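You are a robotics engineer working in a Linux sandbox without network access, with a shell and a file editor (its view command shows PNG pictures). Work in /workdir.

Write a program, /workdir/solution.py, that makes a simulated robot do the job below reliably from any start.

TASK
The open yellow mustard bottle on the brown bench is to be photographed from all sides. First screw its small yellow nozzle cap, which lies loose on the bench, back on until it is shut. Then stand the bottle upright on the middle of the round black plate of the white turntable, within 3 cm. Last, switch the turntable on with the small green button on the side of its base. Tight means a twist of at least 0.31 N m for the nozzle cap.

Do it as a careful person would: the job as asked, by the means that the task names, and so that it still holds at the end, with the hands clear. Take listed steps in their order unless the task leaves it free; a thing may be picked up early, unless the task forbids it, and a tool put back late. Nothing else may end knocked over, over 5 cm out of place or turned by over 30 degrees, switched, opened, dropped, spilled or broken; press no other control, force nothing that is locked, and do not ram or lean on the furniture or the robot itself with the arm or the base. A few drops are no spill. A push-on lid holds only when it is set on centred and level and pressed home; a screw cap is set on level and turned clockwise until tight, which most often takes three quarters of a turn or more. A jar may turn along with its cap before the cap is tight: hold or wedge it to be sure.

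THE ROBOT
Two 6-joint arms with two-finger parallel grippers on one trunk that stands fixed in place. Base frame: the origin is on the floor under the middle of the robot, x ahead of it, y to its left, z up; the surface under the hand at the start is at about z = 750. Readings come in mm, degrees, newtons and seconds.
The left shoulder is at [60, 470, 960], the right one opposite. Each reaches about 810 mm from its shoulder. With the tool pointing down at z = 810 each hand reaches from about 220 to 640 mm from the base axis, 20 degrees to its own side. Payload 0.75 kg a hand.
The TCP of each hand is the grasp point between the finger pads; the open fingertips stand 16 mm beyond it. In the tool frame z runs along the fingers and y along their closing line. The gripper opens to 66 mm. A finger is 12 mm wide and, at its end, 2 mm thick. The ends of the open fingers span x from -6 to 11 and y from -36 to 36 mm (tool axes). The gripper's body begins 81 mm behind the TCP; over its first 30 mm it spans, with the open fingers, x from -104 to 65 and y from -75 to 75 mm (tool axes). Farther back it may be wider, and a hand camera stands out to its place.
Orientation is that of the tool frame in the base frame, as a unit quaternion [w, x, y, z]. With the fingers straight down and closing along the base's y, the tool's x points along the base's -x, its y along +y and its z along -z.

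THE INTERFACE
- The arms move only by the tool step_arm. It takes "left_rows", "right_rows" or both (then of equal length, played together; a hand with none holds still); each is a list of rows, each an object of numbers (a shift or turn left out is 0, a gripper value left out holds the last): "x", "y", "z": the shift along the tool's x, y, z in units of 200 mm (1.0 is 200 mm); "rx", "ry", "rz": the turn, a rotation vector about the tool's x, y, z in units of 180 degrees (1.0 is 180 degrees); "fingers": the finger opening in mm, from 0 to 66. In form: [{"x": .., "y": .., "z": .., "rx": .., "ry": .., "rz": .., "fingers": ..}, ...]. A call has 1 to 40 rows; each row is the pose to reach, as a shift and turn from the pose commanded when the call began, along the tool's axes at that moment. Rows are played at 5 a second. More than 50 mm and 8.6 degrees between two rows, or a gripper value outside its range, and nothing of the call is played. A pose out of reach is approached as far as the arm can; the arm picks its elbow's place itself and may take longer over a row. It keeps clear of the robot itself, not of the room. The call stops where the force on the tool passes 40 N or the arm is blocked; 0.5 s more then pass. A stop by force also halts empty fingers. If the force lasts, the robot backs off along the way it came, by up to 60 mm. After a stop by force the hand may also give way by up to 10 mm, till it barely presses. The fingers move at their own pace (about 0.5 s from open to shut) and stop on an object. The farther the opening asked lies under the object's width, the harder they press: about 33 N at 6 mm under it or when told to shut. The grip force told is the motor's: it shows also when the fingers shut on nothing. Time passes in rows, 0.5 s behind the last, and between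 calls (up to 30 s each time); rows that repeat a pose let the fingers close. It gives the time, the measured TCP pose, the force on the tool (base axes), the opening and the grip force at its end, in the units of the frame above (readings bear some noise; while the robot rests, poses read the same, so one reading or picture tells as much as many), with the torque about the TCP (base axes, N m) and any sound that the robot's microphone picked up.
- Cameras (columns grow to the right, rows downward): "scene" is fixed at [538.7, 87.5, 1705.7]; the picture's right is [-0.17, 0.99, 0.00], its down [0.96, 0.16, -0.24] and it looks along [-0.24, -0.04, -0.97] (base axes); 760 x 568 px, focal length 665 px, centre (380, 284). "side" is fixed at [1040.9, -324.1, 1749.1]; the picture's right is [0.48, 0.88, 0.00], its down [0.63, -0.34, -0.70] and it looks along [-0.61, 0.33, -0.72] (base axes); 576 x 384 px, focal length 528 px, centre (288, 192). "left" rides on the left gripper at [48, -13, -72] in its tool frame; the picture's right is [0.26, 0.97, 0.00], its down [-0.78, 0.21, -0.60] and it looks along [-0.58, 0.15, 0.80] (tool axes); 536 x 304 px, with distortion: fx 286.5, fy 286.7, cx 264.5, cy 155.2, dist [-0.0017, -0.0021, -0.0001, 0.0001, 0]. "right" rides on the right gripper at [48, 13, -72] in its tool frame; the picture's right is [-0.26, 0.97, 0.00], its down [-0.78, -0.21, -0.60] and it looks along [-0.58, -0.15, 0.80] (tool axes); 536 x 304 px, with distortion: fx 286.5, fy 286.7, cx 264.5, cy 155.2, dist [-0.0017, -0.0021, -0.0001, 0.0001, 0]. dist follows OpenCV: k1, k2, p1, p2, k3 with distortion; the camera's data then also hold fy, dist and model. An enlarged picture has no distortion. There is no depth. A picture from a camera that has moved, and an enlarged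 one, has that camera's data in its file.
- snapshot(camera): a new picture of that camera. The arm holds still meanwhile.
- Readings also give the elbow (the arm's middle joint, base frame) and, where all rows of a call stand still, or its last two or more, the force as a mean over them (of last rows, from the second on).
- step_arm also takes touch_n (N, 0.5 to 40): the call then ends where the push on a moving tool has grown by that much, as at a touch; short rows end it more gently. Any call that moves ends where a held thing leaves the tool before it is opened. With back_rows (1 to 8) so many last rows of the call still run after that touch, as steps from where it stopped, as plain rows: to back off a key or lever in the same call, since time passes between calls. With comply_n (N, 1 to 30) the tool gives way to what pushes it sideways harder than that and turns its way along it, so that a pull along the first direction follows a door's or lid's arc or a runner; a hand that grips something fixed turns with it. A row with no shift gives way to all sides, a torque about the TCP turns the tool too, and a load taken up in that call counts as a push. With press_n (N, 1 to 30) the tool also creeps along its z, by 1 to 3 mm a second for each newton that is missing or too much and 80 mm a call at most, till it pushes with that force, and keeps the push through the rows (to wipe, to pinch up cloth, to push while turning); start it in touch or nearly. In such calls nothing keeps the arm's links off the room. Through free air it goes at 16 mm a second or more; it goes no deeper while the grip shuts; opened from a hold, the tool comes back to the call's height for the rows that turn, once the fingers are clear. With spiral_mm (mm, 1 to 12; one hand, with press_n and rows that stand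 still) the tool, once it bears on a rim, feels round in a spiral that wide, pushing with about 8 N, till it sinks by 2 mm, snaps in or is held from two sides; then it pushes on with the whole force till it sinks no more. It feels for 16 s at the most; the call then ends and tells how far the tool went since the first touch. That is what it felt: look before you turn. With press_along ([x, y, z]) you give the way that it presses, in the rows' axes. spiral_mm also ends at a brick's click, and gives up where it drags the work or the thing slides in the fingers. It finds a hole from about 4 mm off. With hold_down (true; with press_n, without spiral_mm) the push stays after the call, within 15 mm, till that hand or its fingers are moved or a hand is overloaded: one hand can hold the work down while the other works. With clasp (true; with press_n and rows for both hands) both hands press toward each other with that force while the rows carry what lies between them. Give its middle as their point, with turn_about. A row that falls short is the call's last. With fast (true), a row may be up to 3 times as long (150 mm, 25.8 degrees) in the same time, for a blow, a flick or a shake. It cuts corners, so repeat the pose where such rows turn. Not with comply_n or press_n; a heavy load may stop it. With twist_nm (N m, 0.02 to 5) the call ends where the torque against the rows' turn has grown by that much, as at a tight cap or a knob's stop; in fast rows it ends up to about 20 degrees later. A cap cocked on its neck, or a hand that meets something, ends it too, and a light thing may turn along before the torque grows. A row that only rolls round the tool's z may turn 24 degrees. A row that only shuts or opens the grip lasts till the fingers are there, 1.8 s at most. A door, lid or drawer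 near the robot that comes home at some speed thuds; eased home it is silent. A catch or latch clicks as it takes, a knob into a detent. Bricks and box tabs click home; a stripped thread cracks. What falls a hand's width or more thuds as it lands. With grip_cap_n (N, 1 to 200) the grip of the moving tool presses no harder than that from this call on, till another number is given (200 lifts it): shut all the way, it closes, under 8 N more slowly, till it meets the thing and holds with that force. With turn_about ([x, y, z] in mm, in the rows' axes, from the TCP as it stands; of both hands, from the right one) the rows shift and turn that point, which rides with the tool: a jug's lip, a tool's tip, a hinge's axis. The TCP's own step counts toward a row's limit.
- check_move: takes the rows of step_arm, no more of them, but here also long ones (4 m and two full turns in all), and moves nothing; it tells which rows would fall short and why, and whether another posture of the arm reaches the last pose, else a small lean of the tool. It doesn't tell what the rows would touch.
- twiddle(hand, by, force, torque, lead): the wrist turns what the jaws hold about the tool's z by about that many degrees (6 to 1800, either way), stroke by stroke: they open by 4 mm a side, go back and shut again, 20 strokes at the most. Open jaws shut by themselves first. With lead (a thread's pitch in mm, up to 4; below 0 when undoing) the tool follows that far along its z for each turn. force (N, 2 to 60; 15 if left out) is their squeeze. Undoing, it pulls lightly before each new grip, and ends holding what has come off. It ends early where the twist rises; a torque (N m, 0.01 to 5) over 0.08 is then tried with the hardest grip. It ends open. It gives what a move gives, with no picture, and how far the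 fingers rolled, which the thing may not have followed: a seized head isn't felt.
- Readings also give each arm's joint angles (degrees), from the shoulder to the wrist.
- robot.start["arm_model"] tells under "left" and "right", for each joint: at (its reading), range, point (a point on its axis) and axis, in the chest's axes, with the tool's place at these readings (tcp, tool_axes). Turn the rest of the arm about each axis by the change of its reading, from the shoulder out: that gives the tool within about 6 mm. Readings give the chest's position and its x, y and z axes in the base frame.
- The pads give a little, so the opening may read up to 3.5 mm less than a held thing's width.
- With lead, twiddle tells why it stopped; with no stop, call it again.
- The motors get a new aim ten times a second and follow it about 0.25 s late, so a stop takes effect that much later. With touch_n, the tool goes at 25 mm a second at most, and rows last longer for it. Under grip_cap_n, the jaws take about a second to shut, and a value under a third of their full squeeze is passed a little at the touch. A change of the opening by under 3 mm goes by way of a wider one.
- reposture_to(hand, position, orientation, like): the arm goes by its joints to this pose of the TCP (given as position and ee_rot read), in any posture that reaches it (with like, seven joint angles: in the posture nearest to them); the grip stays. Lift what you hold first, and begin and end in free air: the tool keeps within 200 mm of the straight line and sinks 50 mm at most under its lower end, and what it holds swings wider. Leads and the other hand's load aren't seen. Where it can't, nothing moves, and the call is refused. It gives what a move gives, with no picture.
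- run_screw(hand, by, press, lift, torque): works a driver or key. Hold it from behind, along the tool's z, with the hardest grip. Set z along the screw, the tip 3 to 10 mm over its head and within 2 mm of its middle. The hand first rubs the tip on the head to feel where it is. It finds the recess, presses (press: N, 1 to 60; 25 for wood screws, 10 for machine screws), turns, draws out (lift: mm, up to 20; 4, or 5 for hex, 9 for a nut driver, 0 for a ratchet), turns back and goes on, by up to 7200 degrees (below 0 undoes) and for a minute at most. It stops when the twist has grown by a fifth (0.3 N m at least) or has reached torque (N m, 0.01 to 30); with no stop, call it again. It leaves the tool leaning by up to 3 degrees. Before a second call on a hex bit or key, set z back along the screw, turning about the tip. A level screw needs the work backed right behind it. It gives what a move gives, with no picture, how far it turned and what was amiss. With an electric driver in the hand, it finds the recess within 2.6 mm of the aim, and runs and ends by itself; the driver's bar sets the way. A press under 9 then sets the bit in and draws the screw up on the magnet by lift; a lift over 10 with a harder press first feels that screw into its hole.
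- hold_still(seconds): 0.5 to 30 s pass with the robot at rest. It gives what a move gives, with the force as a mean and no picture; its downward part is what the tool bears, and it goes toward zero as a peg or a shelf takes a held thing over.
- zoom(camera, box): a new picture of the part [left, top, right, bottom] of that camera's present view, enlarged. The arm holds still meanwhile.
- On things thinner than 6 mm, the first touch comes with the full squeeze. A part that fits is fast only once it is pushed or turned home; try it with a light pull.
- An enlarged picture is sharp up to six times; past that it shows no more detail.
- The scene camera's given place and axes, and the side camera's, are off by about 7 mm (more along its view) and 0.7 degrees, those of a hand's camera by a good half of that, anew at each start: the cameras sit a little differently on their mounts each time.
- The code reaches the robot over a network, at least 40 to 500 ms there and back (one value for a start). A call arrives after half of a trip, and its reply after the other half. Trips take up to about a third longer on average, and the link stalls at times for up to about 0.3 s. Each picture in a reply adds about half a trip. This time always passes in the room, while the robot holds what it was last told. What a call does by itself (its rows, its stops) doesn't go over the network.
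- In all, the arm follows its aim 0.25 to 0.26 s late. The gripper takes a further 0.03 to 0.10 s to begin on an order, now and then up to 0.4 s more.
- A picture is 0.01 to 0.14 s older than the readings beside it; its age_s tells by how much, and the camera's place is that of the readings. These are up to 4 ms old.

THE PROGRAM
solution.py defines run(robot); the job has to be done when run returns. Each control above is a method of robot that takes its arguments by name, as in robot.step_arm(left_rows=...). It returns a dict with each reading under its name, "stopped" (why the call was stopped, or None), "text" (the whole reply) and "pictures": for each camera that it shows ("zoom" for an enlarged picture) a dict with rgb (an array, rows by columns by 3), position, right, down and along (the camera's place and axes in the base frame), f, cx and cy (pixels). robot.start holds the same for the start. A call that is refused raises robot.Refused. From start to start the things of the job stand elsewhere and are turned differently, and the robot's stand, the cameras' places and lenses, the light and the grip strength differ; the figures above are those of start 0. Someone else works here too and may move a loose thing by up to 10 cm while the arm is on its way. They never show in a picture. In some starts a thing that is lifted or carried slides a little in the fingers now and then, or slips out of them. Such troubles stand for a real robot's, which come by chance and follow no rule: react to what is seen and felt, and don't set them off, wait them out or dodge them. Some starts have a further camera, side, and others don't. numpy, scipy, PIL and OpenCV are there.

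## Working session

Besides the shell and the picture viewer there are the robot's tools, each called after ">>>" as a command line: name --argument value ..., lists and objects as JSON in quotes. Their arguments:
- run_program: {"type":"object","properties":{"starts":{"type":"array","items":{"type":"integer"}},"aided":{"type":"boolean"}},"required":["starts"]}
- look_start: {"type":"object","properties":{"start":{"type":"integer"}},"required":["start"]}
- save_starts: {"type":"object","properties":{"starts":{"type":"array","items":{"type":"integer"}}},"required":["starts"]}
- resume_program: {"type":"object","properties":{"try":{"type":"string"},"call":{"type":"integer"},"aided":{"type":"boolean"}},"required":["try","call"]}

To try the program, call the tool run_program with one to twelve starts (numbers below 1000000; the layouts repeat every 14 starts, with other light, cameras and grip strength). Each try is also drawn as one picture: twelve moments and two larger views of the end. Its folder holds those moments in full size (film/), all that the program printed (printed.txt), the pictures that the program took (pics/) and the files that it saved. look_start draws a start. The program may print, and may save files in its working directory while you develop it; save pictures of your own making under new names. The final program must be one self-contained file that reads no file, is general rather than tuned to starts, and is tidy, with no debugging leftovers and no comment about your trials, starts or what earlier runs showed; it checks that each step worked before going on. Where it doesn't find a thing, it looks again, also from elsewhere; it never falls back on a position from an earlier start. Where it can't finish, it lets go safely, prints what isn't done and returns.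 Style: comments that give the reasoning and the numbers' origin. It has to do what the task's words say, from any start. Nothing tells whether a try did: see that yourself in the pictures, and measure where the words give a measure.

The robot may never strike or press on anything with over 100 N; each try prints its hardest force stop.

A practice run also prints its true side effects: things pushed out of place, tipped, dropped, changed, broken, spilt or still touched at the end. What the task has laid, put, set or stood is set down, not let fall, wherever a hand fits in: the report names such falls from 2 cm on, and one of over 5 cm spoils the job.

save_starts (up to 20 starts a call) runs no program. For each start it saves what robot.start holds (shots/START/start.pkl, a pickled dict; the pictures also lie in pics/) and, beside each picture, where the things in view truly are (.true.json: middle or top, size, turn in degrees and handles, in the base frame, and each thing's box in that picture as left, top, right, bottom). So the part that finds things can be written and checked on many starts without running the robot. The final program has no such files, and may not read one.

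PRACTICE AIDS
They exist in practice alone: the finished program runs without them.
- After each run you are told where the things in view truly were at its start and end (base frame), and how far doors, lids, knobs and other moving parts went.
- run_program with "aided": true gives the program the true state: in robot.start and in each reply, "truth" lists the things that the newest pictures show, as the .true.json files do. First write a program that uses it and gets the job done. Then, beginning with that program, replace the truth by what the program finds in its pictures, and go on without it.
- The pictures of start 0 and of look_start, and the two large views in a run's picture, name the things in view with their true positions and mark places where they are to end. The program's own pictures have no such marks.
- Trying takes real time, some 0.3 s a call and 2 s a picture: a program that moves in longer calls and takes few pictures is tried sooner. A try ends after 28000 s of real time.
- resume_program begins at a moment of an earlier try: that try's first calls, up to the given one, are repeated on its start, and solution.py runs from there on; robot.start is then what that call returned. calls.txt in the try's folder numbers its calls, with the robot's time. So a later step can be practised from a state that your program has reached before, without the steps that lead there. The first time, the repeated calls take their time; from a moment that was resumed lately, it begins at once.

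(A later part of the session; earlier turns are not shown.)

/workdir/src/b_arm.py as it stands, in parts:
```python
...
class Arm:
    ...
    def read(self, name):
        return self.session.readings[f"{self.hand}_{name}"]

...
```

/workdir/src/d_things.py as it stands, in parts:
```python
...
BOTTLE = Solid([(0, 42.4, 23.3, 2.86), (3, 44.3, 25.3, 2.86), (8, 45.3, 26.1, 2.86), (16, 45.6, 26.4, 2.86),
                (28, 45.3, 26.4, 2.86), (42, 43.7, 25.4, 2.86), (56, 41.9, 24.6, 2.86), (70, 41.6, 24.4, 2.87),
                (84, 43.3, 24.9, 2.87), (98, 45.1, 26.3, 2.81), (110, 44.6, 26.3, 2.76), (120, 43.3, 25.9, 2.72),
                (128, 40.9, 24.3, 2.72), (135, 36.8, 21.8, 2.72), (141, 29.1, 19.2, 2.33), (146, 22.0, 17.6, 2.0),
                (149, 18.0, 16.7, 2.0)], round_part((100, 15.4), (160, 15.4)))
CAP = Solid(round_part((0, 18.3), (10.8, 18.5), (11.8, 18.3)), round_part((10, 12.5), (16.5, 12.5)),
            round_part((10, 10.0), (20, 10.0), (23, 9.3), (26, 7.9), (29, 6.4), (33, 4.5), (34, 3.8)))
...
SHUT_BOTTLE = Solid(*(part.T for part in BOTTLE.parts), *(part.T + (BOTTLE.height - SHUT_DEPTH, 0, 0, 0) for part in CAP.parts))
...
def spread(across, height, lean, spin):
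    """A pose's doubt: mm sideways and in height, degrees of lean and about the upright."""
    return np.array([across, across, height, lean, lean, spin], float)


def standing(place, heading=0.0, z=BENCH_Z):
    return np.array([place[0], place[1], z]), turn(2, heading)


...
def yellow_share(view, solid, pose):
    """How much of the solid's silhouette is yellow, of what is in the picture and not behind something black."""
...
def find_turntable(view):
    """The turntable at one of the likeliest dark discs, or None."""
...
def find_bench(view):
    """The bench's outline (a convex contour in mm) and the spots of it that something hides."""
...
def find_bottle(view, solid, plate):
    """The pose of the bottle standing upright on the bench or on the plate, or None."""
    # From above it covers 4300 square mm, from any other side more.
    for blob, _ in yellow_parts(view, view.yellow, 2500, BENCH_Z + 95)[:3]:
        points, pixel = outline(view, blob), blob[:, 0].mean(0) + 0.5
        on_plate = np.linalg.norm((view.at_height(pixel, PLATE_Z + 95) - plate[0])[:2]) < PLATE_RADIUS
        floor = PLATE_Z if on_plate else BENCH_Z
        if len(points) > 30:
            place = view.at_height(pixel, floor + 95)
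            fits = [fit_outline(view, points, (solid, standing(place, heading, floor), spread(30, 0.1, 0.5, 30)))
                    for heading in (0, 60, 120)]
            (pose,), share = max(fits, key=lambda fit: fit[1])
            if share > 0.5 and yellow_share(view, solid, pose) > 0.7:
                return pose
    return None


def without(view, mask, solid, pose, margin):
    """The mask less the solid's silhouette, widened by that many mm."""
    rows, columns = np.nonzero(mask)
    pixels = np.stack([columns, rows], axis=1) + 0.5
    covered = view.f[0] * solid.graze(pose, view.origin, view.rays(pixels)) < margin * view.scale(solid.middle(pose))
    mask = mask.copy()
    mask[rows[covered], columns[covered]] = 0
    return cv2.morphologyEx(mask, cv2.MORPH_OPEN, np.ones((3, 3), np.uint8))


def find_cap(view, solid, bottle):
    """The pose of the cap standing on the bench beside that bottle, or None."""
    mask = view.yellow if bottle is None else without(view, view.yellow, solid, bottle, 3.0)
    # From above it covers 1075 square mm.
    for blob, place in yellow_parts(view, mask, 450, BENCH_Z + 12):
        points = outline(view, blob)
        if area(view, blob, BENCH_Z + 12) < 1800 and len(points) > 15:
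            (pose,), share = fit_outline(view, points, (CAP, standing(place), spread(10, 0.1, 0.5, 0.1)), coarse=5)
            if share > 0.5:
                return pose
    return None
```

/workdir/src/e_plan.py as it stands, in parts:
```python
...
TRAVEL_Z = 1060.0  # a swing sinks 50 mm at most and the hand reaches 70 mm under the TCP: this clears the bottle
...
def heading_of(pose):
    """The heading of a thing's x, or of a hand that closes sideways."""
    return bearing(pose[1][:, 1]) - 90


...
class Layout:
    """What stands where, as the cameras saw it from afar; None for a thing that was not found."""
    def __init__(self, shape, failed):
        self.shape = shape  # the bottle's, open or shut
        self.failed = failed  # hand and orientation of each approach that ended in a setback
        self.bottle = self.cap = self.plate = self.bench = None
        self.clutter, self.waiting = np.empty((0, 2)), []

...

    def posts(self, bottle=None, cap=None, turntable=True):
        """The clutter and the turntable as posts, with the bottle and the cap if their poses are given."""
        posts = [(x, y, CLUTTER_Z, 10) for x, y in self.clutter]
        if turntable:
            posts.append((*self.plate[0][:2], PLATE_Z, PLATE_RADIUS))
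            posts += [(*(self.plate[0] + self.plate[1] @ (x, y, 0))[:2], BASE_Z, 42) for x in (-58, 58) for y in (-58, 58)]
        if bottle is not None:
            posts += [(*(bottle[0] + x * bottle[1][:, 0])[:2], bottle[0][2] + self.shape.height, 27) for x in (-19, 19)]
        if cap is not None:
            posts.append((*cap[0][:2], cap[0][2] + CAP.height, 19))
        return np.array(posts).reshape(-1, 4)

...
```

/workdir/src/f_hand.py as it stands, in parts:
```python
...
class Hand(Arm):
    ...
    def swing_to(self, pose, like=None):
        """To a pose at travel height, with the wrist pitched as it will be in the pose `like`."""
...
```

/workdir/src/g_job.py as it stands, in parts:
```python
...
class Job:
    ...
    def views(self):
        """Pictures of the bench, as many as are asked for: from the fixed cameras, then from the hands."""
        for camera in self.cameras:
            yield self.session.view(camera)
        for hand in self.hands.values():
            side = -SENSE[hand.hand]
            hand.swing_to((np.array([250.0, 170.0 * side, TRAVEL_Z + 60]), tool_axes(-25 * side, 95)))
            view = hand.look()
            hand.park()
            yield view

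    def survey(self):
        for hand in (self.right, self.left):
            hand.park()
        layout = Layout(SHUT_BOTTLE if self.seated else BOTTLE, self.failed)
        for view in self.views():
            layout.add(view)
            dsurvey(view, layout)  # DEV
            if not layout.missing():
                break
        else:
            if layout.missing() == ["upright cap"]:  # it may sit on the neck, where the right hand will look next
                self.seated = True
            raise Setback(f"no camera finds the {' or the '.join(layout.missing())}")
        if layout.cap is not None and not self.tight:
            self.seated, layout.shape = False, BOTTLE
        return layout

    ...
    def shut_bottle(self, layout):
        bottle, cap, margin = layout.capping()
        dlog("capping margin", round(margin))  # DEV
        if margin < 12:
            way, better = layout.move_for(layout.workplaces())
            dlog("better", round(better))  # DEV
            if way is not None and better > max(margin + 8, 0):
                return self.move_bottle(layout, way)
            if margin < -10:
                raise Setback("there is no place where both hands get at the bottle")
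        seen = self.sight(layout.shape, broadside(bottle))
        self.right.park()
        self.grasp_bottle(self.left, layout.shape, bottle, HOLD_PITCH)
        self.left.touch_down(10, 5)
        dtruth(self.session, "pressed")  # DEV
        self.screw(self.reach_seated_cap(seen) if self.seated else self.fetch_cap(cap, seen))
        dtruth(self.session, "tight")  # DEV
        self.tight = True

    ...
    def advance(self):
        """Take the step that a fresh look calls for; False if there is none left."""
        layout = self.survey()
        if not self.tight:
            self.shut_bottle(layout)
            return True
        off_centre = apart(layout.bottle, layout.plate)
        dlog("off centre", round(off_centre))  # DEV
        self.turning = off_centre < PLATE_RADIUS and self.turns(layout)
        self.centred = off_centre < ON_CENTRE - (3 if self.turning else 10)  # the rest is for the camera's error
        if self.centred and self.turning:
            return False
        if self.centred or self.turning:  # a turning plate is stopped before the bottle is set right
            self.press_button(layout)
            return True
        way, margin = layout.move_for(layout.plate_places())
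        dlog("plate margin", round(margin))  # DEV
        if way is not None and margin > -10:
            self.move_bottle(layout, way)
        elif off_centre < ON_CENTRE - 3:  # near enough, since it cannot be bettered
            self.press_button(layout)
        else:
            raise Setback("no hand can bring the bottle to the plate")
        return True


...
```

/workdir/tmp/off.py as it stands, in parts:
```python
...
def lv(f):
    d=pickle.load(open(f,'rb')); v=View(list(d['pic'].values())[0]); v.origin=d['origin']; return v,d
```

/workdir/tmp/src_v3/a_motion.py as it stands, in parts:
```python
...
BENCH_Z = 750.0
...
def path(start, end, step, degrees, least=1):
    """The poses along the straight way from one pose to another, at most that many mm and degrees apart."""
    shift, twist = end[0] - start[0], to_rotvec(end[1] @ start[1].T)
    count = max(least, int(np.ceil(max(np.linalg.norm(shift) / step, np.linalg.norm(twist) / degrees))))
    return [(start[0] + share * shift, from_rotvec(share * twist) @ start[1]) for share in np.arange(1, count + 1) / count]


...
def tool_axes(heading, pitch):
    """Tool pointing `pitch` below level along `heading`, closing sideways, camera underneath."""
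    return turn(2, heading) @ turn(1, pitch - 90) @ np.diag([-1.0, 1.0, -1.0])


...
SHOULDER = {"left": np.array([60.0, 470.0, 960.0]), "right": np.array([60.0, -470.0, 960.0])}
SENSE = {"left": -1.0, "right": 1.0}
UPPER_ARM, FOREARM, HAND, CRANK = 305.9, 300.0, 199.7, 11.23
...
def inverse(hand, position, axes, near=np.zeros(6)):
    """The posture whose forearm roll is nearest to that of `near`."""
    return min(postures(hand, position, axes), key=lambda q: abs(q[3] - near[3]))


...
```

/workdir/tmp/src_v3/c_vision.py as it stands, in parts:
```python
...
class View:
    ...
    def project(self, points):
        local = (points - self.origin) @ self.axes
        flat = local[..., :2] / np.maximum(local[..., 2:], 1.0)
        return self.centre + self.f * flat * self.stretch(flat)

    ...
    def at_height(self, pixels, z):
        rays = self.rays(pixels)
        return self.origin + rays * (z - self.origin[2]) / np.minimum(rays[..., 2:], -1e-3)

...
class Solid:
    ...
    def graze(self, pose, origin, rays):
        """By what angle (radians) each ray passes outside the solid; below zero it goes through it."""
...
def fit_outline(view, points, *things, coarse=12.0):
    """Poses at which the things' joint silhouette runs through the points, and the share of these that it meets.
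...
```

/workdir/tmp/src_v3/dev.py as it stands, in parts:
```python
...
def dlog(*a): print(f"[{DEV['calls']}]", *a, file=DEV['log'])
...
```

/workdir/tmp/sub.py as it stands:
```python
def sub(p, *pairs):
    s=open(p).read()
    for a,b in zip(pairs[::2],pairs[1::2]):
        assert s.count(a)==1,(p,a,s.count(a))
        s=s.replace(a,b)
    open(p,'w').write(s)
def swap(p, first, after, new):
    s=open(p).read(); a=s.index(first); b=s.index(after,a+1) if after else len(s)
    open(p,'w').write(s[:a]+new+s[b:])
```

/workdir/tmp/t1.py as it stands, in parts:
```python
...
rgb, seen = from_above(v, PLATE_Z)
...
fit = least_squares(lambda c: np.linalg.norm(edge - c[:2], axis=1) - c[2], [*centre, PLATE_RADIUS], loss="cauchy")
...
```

View /workdir/tmp/v.png

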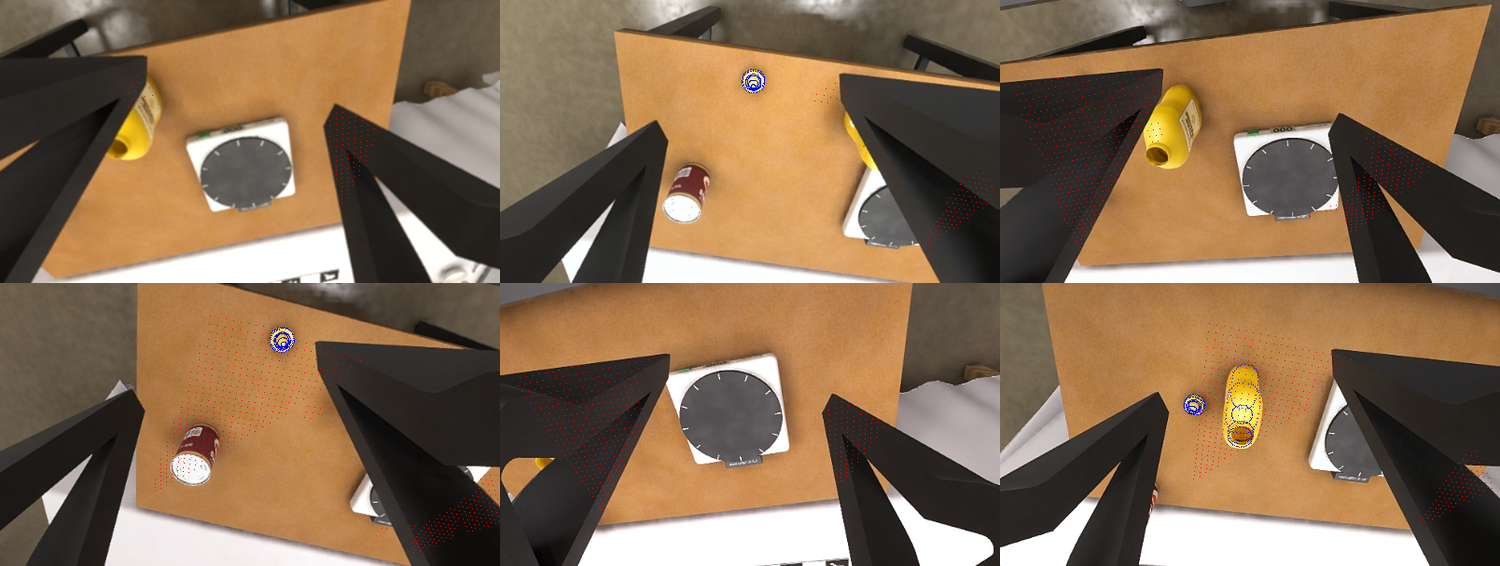

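```bash
cd /workdir; cat > /tmp/ed.py <<'EOF'
import sys; sys.path.insert(0,'/workdir/tmp')
from sub import *
p='/workdir/src/e_plan.py'
swap(p,'        self.clutter, self.waiting','    def posts(self','''        self.clutter, self.views = np.empty((0, 2)), []

    def add(self, view):
        """Look in this picture, and again in the earlier ones, for what is still missing; each find helps with the next."""
        self.views.append((view, find_turntable(view)))
        plates = [plate for _, plate in self.views if plate is not None]
        # Two cameras disagree by up to 25 mm, so bottle and plate come from one picture where they can.
        for view, plate in sorted(self.views, key=lambda seen: seen[1] is None):
            if plates and self.bottle is None:
                self.plate = plates[0] if plate is None else plate
                self.bottle = find_bottle(view, self.shape, self.plate)
        for view, _ in self.views:
            if self.bottle is not None and self.cap is None:
                self.cap = find_cap(view, self.shape, self.bottle)
        for view, _ in self.views:
            if self.missing() == "bench":
                self.add_bench(view)

    def add_bench(self, view):
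        """Whatever hides the bench and is not one of the job's things is clutter."""
        self.bench, spots = find_bench(view)
        rays = view.rays(view.project(np.c_[spots, np.full(len(spots), BENCH_Z)]))
        other = np.linalg.norm(spots - self.plate[0][:2], axis=1) > 165  # the base's corners lie 134 mm out, its shadow more
        for solid, pose in ((self.shape, self.bottle), (CAP, self.cap)):
            if pose is not None and len(spots):
                other &= solid.graze(pose, view.origin, rays) > 0.025  # 25 mm, a metre off
        self.clutter = spots[other]

    def missing(self):
        """The first thing that has not been found, or None."""
        things = {"turntable": self.plate, "upright bottle": self.bottle, "upright cap": self.cap, "bench": self.bench}
        if self.shape is SHUT_BOTTLE:
            del things["upright cap"]
        return next((name for name, thing in things.items() if thing is None), None)

''')
p='/workdir/src/d_things.py'
swap(p,'''        if len(points) > 30:
            place = view.at_height(pixel''','def without(','''        if len(points) < 30:
            continue
        place = view.at_height(pixel, floor + 95)
        for height, lean in ((0.1, 0.5), (10, 4)):  # as a fixed camera errs, and as one on a hand does
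            fits = [fit_outline(view, points, (solid, standing(place, heading, floor), spread(30, height, lean, 30)))
                    for heading in (0, 60, 120)]
            (pose,), share = max(fits, key=lambda fit: fit[1])
            if share > 0.5 and yellow_share(view, solid, pose) > 0.7:
                return standing(pose[0], heading_of(pose), floor)
    return None


''')
sub(p,'mask = view.yellow if bottle is None else without(view, view.yellow, solid, bottle, 3.0)','mask = without(view, view.yellow, solid, bottle, 3.0)')
p='/workdir/src/g_job.py'
sub(p,'''            if layout.missing() == ["upright cap"]:''','''            if layout.missing() == "upright cap":''',
'''f"no camera finds the {' or the '.join(layout.missing())}"''','''f"no camera finds the {layout.missing()}"''',
'''        for hand in self.hands.values():
            side = -SENSE[hand.hand]
            hand.swing_to((np.array([250.0, 170.0 * side, TRAVEL_Z + 60]), tool_axes(-25 * side, 95)))
''','''        # Between its fingers a hand's camera sees a strip of the bench some 200 mm wide.
        for aside, hand in product((170.0, 70.0, 270.0), (self.right, self.left)):
            side = -SENSE[hand.hand]
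            hand.swing_to((np.array([250.0, aside * side, TRAVEL_Z + 60]), tool_axes(-25 * side, 95)))
''',
'dlog("better", round(better))','dlog("better", np.round(better))','dlog("plate margin", round(margin))','dlog("plate margin", np.round(margin))','dlog("capping margin", round(margin))','dlog("capping margin", np.round(margin))')
EOF
python3 /tmp/ed.py; ./build.sh; cat > tmp/t9.py <<'EOF'
exec(open('/workdir/tmp/off.py').read())
for s,ns in (('125',(16,19)),('131',(15,18)),('124',(14,17))):
    L=Layout(BOTTLE,[])
    for n in ns:
        L.add(lv(f'runs/043_start{s}/f{n:03d}.pkl')[0]); print(s,n,L.missing(),*[None if p is None else (p[0].round(),round(heading_of(p))) for p in (L.bottle,L.cap,L.plate)],len(L.clutter))
for h,sd in (('left',1),('right',-1)):
    for a in (170,70,270):
        P=np.array([250.,a*sd,1120]),tool_axes(-25*sd,95); print(h,a,inverse(h,*P).round(),np.linalg.norm(P[0]-HAND*P[1][:,2]-SHOULDER[h]).round())
# regression of all surveys
import re
bad=0;N=0
for d in sorted(glob.glob('runs/04[02]_*')):
    for l in open(d+'/log.txt'):
        if '] survey' in l and N%3==0:
            n=int(l[1:].split(']')[0]); v,D=lv(f'{d}/f{n:03d}.pkl')
            if 'scene' not in D['pic']: continue
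            L=Layout(BOTTLE if l.count('array')==3 else SHUT_BOTTLE,[]); L.add(v); A=[np.array(eval('['+a+']')) for a in re.findall(r'array\(\[([^]]*)\]',l)]
            if L.missing() or np.linalg.norm(L.bottle[0]-A[0])>2 or abs(len(L.clutter)-int(l.split()[-1]))>8: bad+=1; bad<8 and print(d,n,L.missing(),L.bottle[0],A[0],len(L.clutter),l.split()[-1])
        N+='] survey' in l
print(bad,N//3)
EOF
python3 tmp/t9.py
```

```text
1692 solution.py
125 16 upright bottle None None (array([516., 135., 797.]), 2) 0
125 19 upright bottle None None (array([516., 135., 797.]), 2) 0
131 15 upright cap (array([379.,  50., 750.]), -2) None (array([534., 212., 797.]), -1) 0
131 18 None (array([379.,  50., 750.]), -2) (array([ 301., -108.,  750.]), 0) (array([534., 212., 797.]), -1) 576
124 14 upright bottle None None (array([428., 122., 797.]), 1) 0
124 17 None (array([ 397., -162.,  750.]), 4) (array([ 446., -247.,  750.]), 0) (array([428., 122., 797.]), 1) 339
left 170 [ 56.   3.  75.   3. 106.  32.] 515.0
left 70 [ 63.  24.  44.   3. 115.  40.] 581.0
left 270 [ 45. -12.  92.   2. 105.  21.] 463.0
right 170 [ 56.   3.  75.   3. 106.  32.] 515.0
right 70 [ 63.  24.  44.   3. 115.  40.] 581.0
right 270 [ 45. -12.  92.   2. 105.  21.] 463.0
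runs/040_start122 201 None [535.2 194.9 797. ] [548. 186. 750.] 41 262
runs/040_start122 207 None [535.2 194.9 797. ] [548. 186. 750.] 41 262
runs/040_start122 212 None [535.3 194.9 797. ] [548. 185. 750.] 41 262
runs/040_start122 217 None [535.2 194.9 797. ] [548. 185. 750.] 41 261
runs/040_start122 223 None [535.2 195.  797. ] [548. 185. 750.] 41 262
runs/040_start122 228 None [535.2 194.9 797. ] [548. 186. 750.] 41 262
runs/040_start122 233 None [535.2 195.  797. ] [548. 185. 750.] 41 262
26 90
```

```bash
cd /workdir && ls && wc -l src/*.py solution.py && cat build.sh && ls runs | tail -5 && cat tmp/t9.py
```

```text
build.sh
pics
runs
shots
solution.py
src
start0
tmp
   110 src/a_motion.py
   151 src/b_arm.py
   185 src/c_vision.py
   238 src/d_things.py
    64 src/dev.py
   319 src/e_plan.py
   149 src/f_hand.py
   476 src/g_job.py
  1692 solution.py
  3384 total
#!/bin/bash
# ./build.sh [final | extra.py]
cd /workdir
if [ "$1" = final ]; then cat src/[a-z]_*.py | grep -v '# DEV$' > solution.py
else cat src/[a-z]_*.py src/dev.py $1 > solution.py; fi
python3 -m py_compile solution.py && wc -l solution.py; rm -rf __pycache__
042_start134
042_start135
043_start124
043_start125
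043_start131
exec(open('/workdir/tmp/off.py').read())
for s,ns in (('125',(16,19)),('131',(15,18)),('124',(14,17))):
    L=Layout(BOTTLE,[])
    for n in ns:
        L.add(lv(f'runs/043_start{s}/f{n:03d}.pkl')[0]); print(s,n,L.missing(),*[None if p is None else (p[0].round(),round(heading_of(p))) for p in (L.bottle,L.cap,L.plate)],len(L.clutter))
for h,sd in (('left',1),('right',-1)):
    for a in (170,70,270):
        P=np.array([250.,a*sd,1120]),tool_axes(-25*sd,95); print(h,a,inverse(h,*P).round(),np.linalg.norm(P[0]-HAND*P[1][:,2]-SHOULDER[h]).round())
# regression of all surveys
import re
bad=0;N=0
for d in sorted(glob.glob('runs/04[02]_*')):
    for l in open(d+'/log.txt'):
        if '] survey' in l and N%3==0:
            n=int(l[1:].split(']')[0]); v,D=lv(f'{d}/f{n:03d}.pkl')
            if 'scene' not in D['pic']: continue
            L=Layout(BOTTLE if l.count('array')==3 else SHUT_BOTTLE,[]); L.add(v); A=[np.array(eval('['+a+']')) for a in re.findall(r'array\(\[([^]]*)\]',l)]
            if L.missing() or np.linalg.norm(L.bottle[0]-A[0])>2 or abs(len(L.clutter)-int(l.split()[-1]))>8: bad+=1; bad<8 and print(d,n,L.missing(),L.bottle[0],A[0],len(L.clutter),l.split()[-1])
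        N+='] survey' in l
print(bad,N//3)
```

```bash
cd /workdir && cat src/a_*.py src/b_*.py src/c_*.py
```

```text
from contextlib import suppress
from functools import cached_property
from itertools import product

import cv2
import numpy as np
from scipy.optimize import least_squares
from scipy.spatial.transform import Rotation

# ---------------------------------------------------------------- frames

UP = np.array([0.0, 0.0, 1.0])
BENCH_Z = 750.0


def turn(axis, degrees):
    """Rotation matrix about the x (0), y (1) or z (2) axis."""
    c, s = np.cos(np.radians(degrees)), np.sin(np.radians(degrees))
    i, j = (axis + 1) % 3, (axis + 2) % 3
    m = np.eye(3)
    m[i, i], m[i, j], m[j, i], m[j, j] = c, -s, s, c
    return m


def from_rotvec(degrees):
    return Rotation.from_rotvec(degrees, degrees=True).as_matrix()


def to_rotvec(matrix):
    return Rotation.from_matrix(matrix).as_rotvec(degrees=True)


def between(axes, other):
    """The angle between two orientations."""
    return np.linalg.norm(to_rotvec(axes @ other.T))


def swing(a, b):
    """The smallest rotation that takes direction a to direction b."""
    axis = np.cross(a, b)
    sine = np.linalg.norm(axis)
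    return from_rotvec(axis / max(sine, 1e-12) * np.degrees(np.arctan2(sine, np.dot(a, b))))


def path(start, end, step, degrees, least=1):
    """The poses along the straight way from one pose to another, at most that many mm and degrees apart."""
    shift, twist = end[0] - start[0], to_rotvec(end[1] @ start[1].T)
    count = max(least, int(np.ceil(max(np.linalg.norm(shift) / step, np.linalg.norm(twist) / degrees))))
    return [(start[0] + share * shift, from_rotvec(share * twist) @ start[1]) for share in np.arange(1, count + 1) / count]


def wrap(degrees, period=360.0):
    return (degrees + period / 2) % period - period / 2


def bearing(vector):
    return np.degrees(np.arctan2(vector[1], vector[0]))


def level(heading):
    """Horizontal unit vector of that heading."""
    return turn(2, heading)[:, 0]


def tool_axes(heading, pitch):
    """Tool pointing `pitch` below level along `heading`, closing sideways, camera underneath."""
    return turn(2, heading) @ turn(1, pitch - 90) @ np.diag([-1.0, 1.0, -1.0])


# ---------------------------------------------------------------- arm kinematics

# Link lengths and the upper arm's crank are those of robot.start["arm_model"].
SHOULDER = {"left": np.array([60.0, 470.0, 960.0]), "right": np.array([60.0, -470.0, 960.0])}
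SENSE = {"left": -1.0, "right": 1.0}
UPPER_ARM, FOREARM, HAND, CRANK = 305.9, 300.0, 199.7, 11.23
FLANGE = np.array([[0.0, 0.0, 1.0], [0.0, 1.0, 0.0], [-1.0, 0.0, 0.0]])


def forward(hand, q):
    """TCP pose for the joints base, shoulder, elbow, forearm roll, wrist pitch, wrist roll."""
    base = turn(2, SENSE[hand] * q[0])
    elbow = SHOULDER[hand] + UPPER_ARM * (base @ turn(1, q[1] + CRANK - 90))[:, 0]
    forearm = base @ turn(1, q[1] + q[2] - 90)
    axes = forearm @ turn(0, SENSE[hand] * q[3]) @ turn(1, q[4]) @ turn(0, SENSE[hand] * q[5]) @ FLANGE
    return elbow + FOREARM * forearm[:, 0] + HAND * axes[:, 2], axes


def postures(hand, position, axes):
    """The joints for a TCP pose with the wrist pitched either way; out of reach the elbow comes out straight."""
    wrist = position - HAND * axes[:, 2] - SHOULDER[hand]
    bend = np.arccos(np.clip((wrist @ wrist - UPPER_ARM**2 - FOREARM**2) / (2 * UPPER_ARM * FOREARM), -1, 1))
    rise = np.arctan2(wrist[2], np.hypot(*wrist[:2]))
    rise += np.arctan2(FOREARM * np.sin(bend), UPPER_ARM + FOREARM * np.cos(bend))
    heading, shoulder, elbow = bearing(wrist), 90 - CRANK - np.degrees(rise), np.degrees(bend) + CRANK
    m = (turn(2, heading) @ turn(1, shoulder + elbow - 90)).T @ axes @ FLANGE.T
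    roll, spin = bearing([-m[2, 0], m[1, 0]]), bearing([m[0, 2], m[0, 1]])
    pitch = np.degrees(np.arccos(np.clip(m[0, 0], -1, 1)))
    s = SENSE[hand]
    return [np.array([s * heading, shoulder, elbow, s * wrap(roll + flip), sign * pitch, s * wrap(spin + flip)])
            for flip, sign in ((0, 1), (180, -1))]


def inverse(hand, position, axes, near=np.zeros(6)):
    """The posture whose forearm roll is nearest to that of `near`."""
    return min(postures(hand, position, axes), key=lambda q: abs(q[3] - near[3]))


def alike(hand, pose, joints):
    """The posture whose wrist is pitched the same way as in these joints."""
    return postures(hand, *pose)[int(joints[4] < 0)]


# ---------------------------------------------------------------- moving an arm

# Friction lets each joint rest anywhere in a band round its command. These are the bands' half widths in
# degrees, found by reversing one joint at a time; the shoulder's is worth 9 mm of height at the hand.
HALF_BAND = np.array([0.18, 1.0, 0.5, 0.15, 0.3, 0.15])
SAG = np.array([0.0, -1.0, -0.3, 0.0, 0.0, 0.0])  # the bands' middles, as command minus reading
LOAD_BAND, LOAD_SAG = np.outer((0.4, -1.1), np.eye(6)[1])  # what the full bottle adds to the two at the shoulder
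PAD_X = 3.0  # the fingertips' pads span tool x from -1 to 9


class Setback(Exception):
    """A step did not work; the hands withdraw and the job goes on from a fresh look."""


class Session:
    """The robot and its newest readings."""

    def __init__(self, robot):
        self.robot = robot
        self.readings = robot.start

    def call(self, control, **arguments):
        try:
            reply = getattr(self.robot, control)(**arguments)
        except self.robot.Refused as refusal:
            raise Setback(f"{control} was refused: {refusal}") from refusal
        if "left_position" in reply:
            self.readings = reply
        return reply

    def heard(self, sound):
        return sound in self.readings["text"]

    def view(self, camera, shift=(0.0, 0.0, 0.0)):
        return View(self.call("snapshot", camera=camera)["pictures"][camera], shift)


class Arm:
    """One arm, moved to poses as its motors read them, with the joints' friction allowed for."""

    def __init__(self, session, hand):
        self.session, self.hand = session, hand
        self.command = self.pose
        self.sag, self.band, self.loaded = SAG, HALF_BAND, False

    def read(self, name):
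        return self.session.readings[f"{self.hand}_{name}"]

    @property
    def pose(self):
        w, x, y, z = self.read("ee_rot")
        return np.array(self.read("position")), Rotation.from_quat([x, y, z, w]).as_matrix()

    @property
    def joints(self):
        return inverse(self.hand, *self.pose, near=np.delete(self.read("joint angles"), 2))

    @property
    def lag(self):
        q = self.joints
        return wrap(inverse(self.hand, *self.command, near=q) - q)

    def play(self, poses, fingers=None, **options):
        """Command these poses as rows; returns why the call was stopped, or None."""
        steps = [self.command]
        for pose in poses:
            steps += path(steps[-1], pose, 48, 8.3)  # just within a row's limits
        for first in range(1, len(steps), 20):  # 20 rows turn less than the 180 degrees that a rotation vector holds
            origin, axes = self.command
            rows = []
            for position, orientation in steps[first:first + 20]:
                shift, twist = axes.T @ (position - origin) / 200, to_rotvec(axes.T @ orientation) / 180
                rows.append(dict(zip(("x", "y", "z", "rx", "ry", "rz"), map(float, (*shift, *twist)))))
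                if fingers is not None:
                    rows[-1]["fingers"] = float(fingers)
            stopped = self.session.call("step_arm", **{f"{self.hand}_rows": rows}, **options)["stopped"]
            if stopped:
                self.command = self.pose
                return stopped
            self.command = (position, orientation)
        return None

    def move(self, position, axes, step=30.0, free=True, **options):
        """Go in a straight line, `step` mm a row, each joint's command led by its friction band."""
        q = before = self.joints
        side = np.clip((self.lag - self.sag) / self.band, -1, 1)
        poses = []
        for pose in path(self.pose, (position, axes), step, 5, least=2):
            ahead = inverse(self.hand, *pose, q)
            side = np.clip(side + wrap(ahead - q) / self.band, -1, 1)
            q = ahead
            poses.append(forward(self.hand, q + self.sag + side * self.band))
        stopped = self.play(poses + poses[-1:], **options)
        if free and not stopped:
            self.learn(before)
        return stopped

    def learn(self, before):
        """A joint that has just slid rests at its band's edge, which tells where the band lies."""
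        q, lag = self.joints, self.lag
        moved = wrap(q - before)
        sag = np.where(abs(moved) > 1.0, lag - np.sign(moved) * self.band, self.sag)
        self.sag = np.clip(sag, lag - 1.3 * self.band, lag + 1.3 * self.band)
        if abs(q[4]) < 15:  # with the wrist straight its two rolls cannot be told apart
            self.sag[[3, 5]] = 0.0

    def bear(self, loaded):
        """Reckon with the bottle's weight from now on, or no longer."""
        self.sag = self.sag + (loaded - self.loaded) * LOAD_SAG
        self.band, self.loaded = HALF_BAND + loaded * LOAD_BAND, loaded

    def nudge(self, shift, twist=(0.0, 0.0, 0.0), **options):
        """Shift and turn the command itself (base axes): small steps that do not jerk a stuck joint loose."""
        origin, axes = self.command
        poses = path(self.command, (origin + shift, from_rotvec(twist) @ axes), 6, 3, least=2)
        return self.play(poses + poses[-1:], **options)

    def roll(self, degrees, step, **options):
        """Turn clockwise, as the hand looks, about the line through the middle of the pads, `step` degrees a row."""
        origin, axes = self.command
        count = int(np.ceil(abs(degrees) / step))
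        turned = [axes @ turn(2, degrees * row / count) for row in range(1, count + 1)]
        return self.play([(origin + PAD_X * (axes - new)[:, 0], new) for new in turned], **options)

    def relax(self):
        """Command the middle of every joint's band, so the arm neither pushes nor moves when it lets go."""
        goal, goal_axes = forward(self.hand, self.joints + self.sag)
        return self.nudge(goal - self.command[0], to_rotvec(goal_axes @ self.command[1].T))

    def repose(self, position, axes, joints):
        """Swing to a pose in free air, in the posture of these joints."""
        x, y, z, w = Rotation.from_matrix(axes).as_quat()
        like, before = np.insert(joints, 2, 0.0), self.joints
        try:
            stopped = self.session.call("reposture_to", hand=self.hand, position=[float(v) for v in position],
                                        orientation=[float(v) for v in (w, x, y, z)], like=[float(v) for v in like])["stopped"]
        except Setback as refusal:
            return f"{refusal}; nothing moved"
        if not stopped:
            self.command = np.array(position, float), axes
            self.learn(before)
        elif "nothing moved" not in stopped:
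            self.command = self.pose
        return stopped

    def fingers(self, opening, **options):
        """Set the opening and wait for it; returns the opening reached."""
        self.play([self.command] * 4, fingers=opening, **options)
        return self.read("opening")


# ---------------------------------------------------------------- pictures

class View:
    """A picture with its camera; pixel (0, 0) covers the square from 0 to 1."""

    def __init__(self, picture, shift=(0.0, 0.0, 0.0)):
        rgb = np.asarray(picture["rgb"], np.float32)
        # A camera's white lies anywhere from 200 to 255; the brightest red is made 255, so that overexposure always looks the same.
        self.rgb = rgb * np.float32(255 / max(np.percentile(cv2.GaussianBlur(rgb[..., 0], (0, 0), 1.5), 99.9), 170))
        self.size = np.array(self.rgb.shape[1::-1])
        self.axes = np.stack([picture["right"], picture["down"], picture["along"]], axis=1).astype(float)
        self.origin = np.asarray(picture["position"], float) + shift
        self.f = np.array([picture["f"], picture.get("fy", picture["f"])], float)
        self.centre = np.array([picture["cx"], picture["cy"]], float)
        self.k1, self.k2 = picture["dist"][:2] if picture.get("dist") is not None else (0.0, 0.0)

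    def stretch(self, flat):
        r2 = np.minimum((flat**2).sum(-1, keepdims=True), 2.0)
        return 1 + self.k1 * r2 + self.k2 * r2**2

    def project(self, points):
        local = (points - self.origin) @ self.axes
        flat = local[..., :2] / np.maximum(local[..., 2:], 1.0)
        return self.centre + self.f * flat * self.stretch(flat)

    def rays(self, pixels):
        flat = (np.asarray(pixels, float) - self.centre) / self.f
        flat = flat / self.stretch(flat / self.stretch(flat))
        rays = np.concatenate([flat, np.ones_like(flat[..., :1])], axis=-1) @ self.axes.T
        return rays / np.linalg.norm(rays, axis=-1, keepdims=True)

    def at_height(self, pixels, z):
        rays = self.rays(pixels)
        return self.origin + rays * (z - self.origin[2]) / np.minimum(rays[..., 2:], -1e-3)

    def scale(self, point):
        """Pixels per mm at that point."""
        return self.f[0] / max((point - self.origin) @ self.axes[:, 2], 1.0)

    def shows(self, points, margin=0.0):
        pixels = self.project(points)
        return ((pixels > margin) & (pixels < self.size - margin)).all(-1)

    @cached_property
    def yellow(self):
        """The mask of the yellow plastic."""
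        red, green, blue = cv2.GaussianBlur(self.rgb, (0, 0), 0.7).transpose(2, 0, 1)
        # The hue is 0 for red and 1 for pure yellow: 0.7 to 0.85 on the plastic and, by the same camera, 0.25 less on the bench.
        hue, strong = (green - blue) / np.maximum(red - blue, 1), (red - blue) / np.maximum(red, 1)
        sure = (red > 0.95 * green) & (red > 45) & (strong > 0.5) & ((hue - 0.5) * strong > 0.14)
        sure |= (red > 248) & (green > 235) & (green - (red + blue) / 2 > 17)  # overexposed, it pales toward white
        unclipped = sure & (red < 250)
        usual, light = (np.median(hue[unclipped]), np.median(red[unclipped])) if unclipped.sum() > 30 else (0.8, 200)
        # A sheen pales it but keeps its hue; such pixels count where they join on to sure ones.
        likely = (hue > np.where(red < 250, min(usual, 0.8) - 0.12, 0.68)) & (hue < usual + 0.15)
        likely &= (strong > np.interp(red / light, (0.6, 1.1), (0.55, 0.25))) & (red > 0.45 * light)
        labels = cv2.connectedComponents(cv2.morphologyEx((sure | likely).astype(np.uint8), cv2.MORPH_OPEN, np.ones((3, 3))))[1]
        mask = (np.bincount(labels[sure & (labels > 0)], minlength=labels.max() + 1) > 20)[labels].astype(np.uint8)
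        # White is glare on the plastic in narrow gaps of the mask, and wherever the mask makes up most of its border.
        white = (red > 240) & (green > 225)
        count, labels = cv2.connectedComponents((white & (mask == 0)).astype(np.uint8))
        border = (cv2.dilate(labels.astype(np.float32), np.ones((5, 5))) * (labels == 0)).astype(int).ravel()
        glare = np.bincount(border, mask.ravel(), count) > 0.5 * np.bincount(border, minlength=count)
        mask |= white & (glare[labels] | cv2.morphologyEx(mask, cv2.MORPH_CLOSE, np.ones((13, 13))))
        cv2.drawContours(mask, blobs(mask, 30), -1, 1, cv2.FILLED)  # over label and mouth
        return mask


def sample(image, pixels):
    """The image's values at these places, which must have two or three axes."""
    places = np.asarray(pixels, np.float32).reshape(len(pixels), -1, 2) - 0.5
    values = cv2.remap(image, places, None, cv2.INTER_LINEAR, borderMode=cv2.BORDER_REPLICATE)
    return values.reshape(np.shape(pixels)[:-1] + image.shape[2:])


def blobs(mask, least):
    """The outer contours of the mask's parts of at least that area, largest first."""
    found = cv2.findContours(mask, cv2.RETR_EXTERNAL, cv2.CHAIN_APPROX_NONE)[0]
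    return sorted((c for c in found if cv2.contourArea(c) >= least), key=cv2.contourArea, reverse=True)


def outline(view, contour, count=160):
    """Points on a yellow blob's own edge, to a fraction of a pixel; not where a finger or the frame cuts it."""
    ring = contour[:, 0].astype(float) + 0.5
    tangent = np.roll(ring, -3, axis=0) - np.roll(ring, 3, axis=0)
    outward = tangent[:, ::-1] * [-1, 1] / np.maximum(np.linalg.norm(tangent, axis=1, keepdims=True), 1e-6)
    pick = np.unique(np.linspace(0, len(ring) - 1, count).astype(int))
    ring, outward = ring[pick], outward[pick]
    steps = np.linspace(-3.5, 4.5, 33)
    across = ring[:, None] + steps[:, None] * outward[:, None]
    colours = sample(view.rgb, across)
    # Green over red and blue tells yellow from brown, red over blue yellow from a green wall, blue over red glare
    # from brown. The clearest of the three is used.
    mixes = np.moveaxis(colours @ np.array([[-0.5, 0.25, -0.2], [1.0, 0.0, 0.0], [-0.5, -0.25, 0.2]]), -1, 0)
    contrast = mixes[..., :6].mean(-1) - mixes[..., -6:].mean(-1)
    profile = mixes[contrast.argmax(0), np.arange(len(ring))]
    inside, outside = profile[:, :6].mean(1), profile[:, -6:].mean(1)
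    share = np.clip((profile - outside[:, None]) / np.maximum(inside - outside, 1.0)[:, None], 0, 1)
    points = ring + (steps[0] + (share.sum(1) - 0.5) * (steps[1] - steps[0]))[:, None] * outward
    light = colours[:, [0, -4]].max(-1)
    free = light[:, 1] > 0.3 * light[:, 0]  # the black fingers are mostly under a third as bright as the plastic
    return points[free & (inside - outside > 10) & ((ring > 4) & (ring < view.size - 4)).all(1)]


# ---------------------------------------------------------------- shapes

class Solid:
    """A union of upright parts, each given as rows of height, half length, half width and squareness."""

    def __init__(self, *parts):
        self.parts = [np.array(part, float).T for part in parts]
        self.height = max(part[0, -1] for part in self.parts)
        self.radius = np.hypot(self.height / 2, max(part[1].max() for part in self.parts))

    def middle(self, pose):
        return pose[0] + pose[1][:, 2] * self.height / 2

    def distance(self, points):
        """Roughly the distance outside the surface; zero exactly on it."""
        x, y, z = abs(points[..., 0]) + 1e-6, abs(points[..., 1]) + 1e-6, points[..., 2]
        radius, nearest = np.hypot(x, y), np.inf
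        for heights, *columns in self.parts:
            length, width, power = (np.interp(z, heights, column) for column in columns)
            side = radius * (1 - ((x / length) ** power + (y / width) ** power) ** (-1 / power))
            nearest = np.minimum(nearest, np.maximum(side, np.maximum(heights[0] - z, z - heights[-1])))
        return nearest

    def graze(self, pose, origin, rays):
        """By what angle (radians) each ray passes outside the solid; below zero it goes through it."""
        start, rays = (origin - pose[0]) @ pose[1], rays @ pose[1]
        depth, span = rays @ (UP * self.height / 2 - start), self.radius
        for count in (33, 9, 7):
            depths = depth[:, None] + np.linspace(-span, span, count)
            distance = self.distance(start + depths[..., None] * rays[:, None])
            depth, span = depths[np.arange(len(rays)), distance.argmin(1)], 2 * span / (count - 1)
        return distance.min(1) / np.maximum(depth, 40.0)


def round_part(*rows):
    return [(z, radius, radius, 2.0) for z, radius in rows]


def moved(pose, change, height):
    """The pose shifted by change[:3] and turned by change[3:] about its axis' point at that height."""
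    axes = from_rotvec(change[3:]) @ pose[1]
    return pose[0] + change[:3] + height * (pose[1][:, 2] - axes[:, 2]), axes


def robust_fit(misses, doubt, scales, inner=1.0):
    """Gauss-Newton on misses (px) with a Cauchy loss of falling scale, held to zero by a prior of spread `doubt`.

    Misses below zero are judged on `inner` times that scale.
    """
    x, prior = np.zeros(len(doubt)), 1 / np.asarray(doubt, float) ** 2
    for scale in scales:
        miss = misses(x)
        slope = np.stack([(misses(x + step) - miss) / 0.1 for step in 0.1 * np.eye(len(x))], axis=1)
        # Neighbouring edge points err together, so each counts as a tenth of a measurement.
        weight = 0.1 / (scale**2 + (miss / np.where(miss < 0, inner, 1.0)) ** 2)
        x -= np.linalg.solve(slope.T @ (slope * weight[:, None]) + np.diag(prior), slope.T @ (weight * miss) + prior * x)
    return x


def fit_outline(view, points, *things, coarse=12.0):
    """Poses at which the things' joint silhouette runs through the points, and the share of these that it meets.

    Each thing is a solid, a guess of its pose and the doubt of that guess (3 in mm, 3 in degrees). `coarse` is how
    many mm the guessed outline may be off.
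    """
    rays = view.rays(points)

    def poses(changes):
        return [moved(guess, change, solid.height / 2) for (solid, guess, _), change in zip(things, changes.reshape(-1, 6))]

    def misses(changes):
        return view.f[0] * np.min([thing[0].graze(pose, view.origin, rays) for thing, pose in zip(things, poses(changes))], axis=0)

    # Labels, glare and fingers only ever bite into the outline, so points inside it are trusted less.
    solid, guess, _ = things[-1]
    per_mm = view.scale(solid.middle(guess))
    scales = np.maximum(per_mm * np.r_[np.geomspace(coarse, 0.4, 10), 0.4, 0.4], 0.6)
    changes = robust_fit(misses, np.concatenate([doubt for _, _, doubt in things]), scales, inner=0.6)
    return poses(changes), np.mean(abs(misses(changes)) < 2.5 * scales[-1])
```

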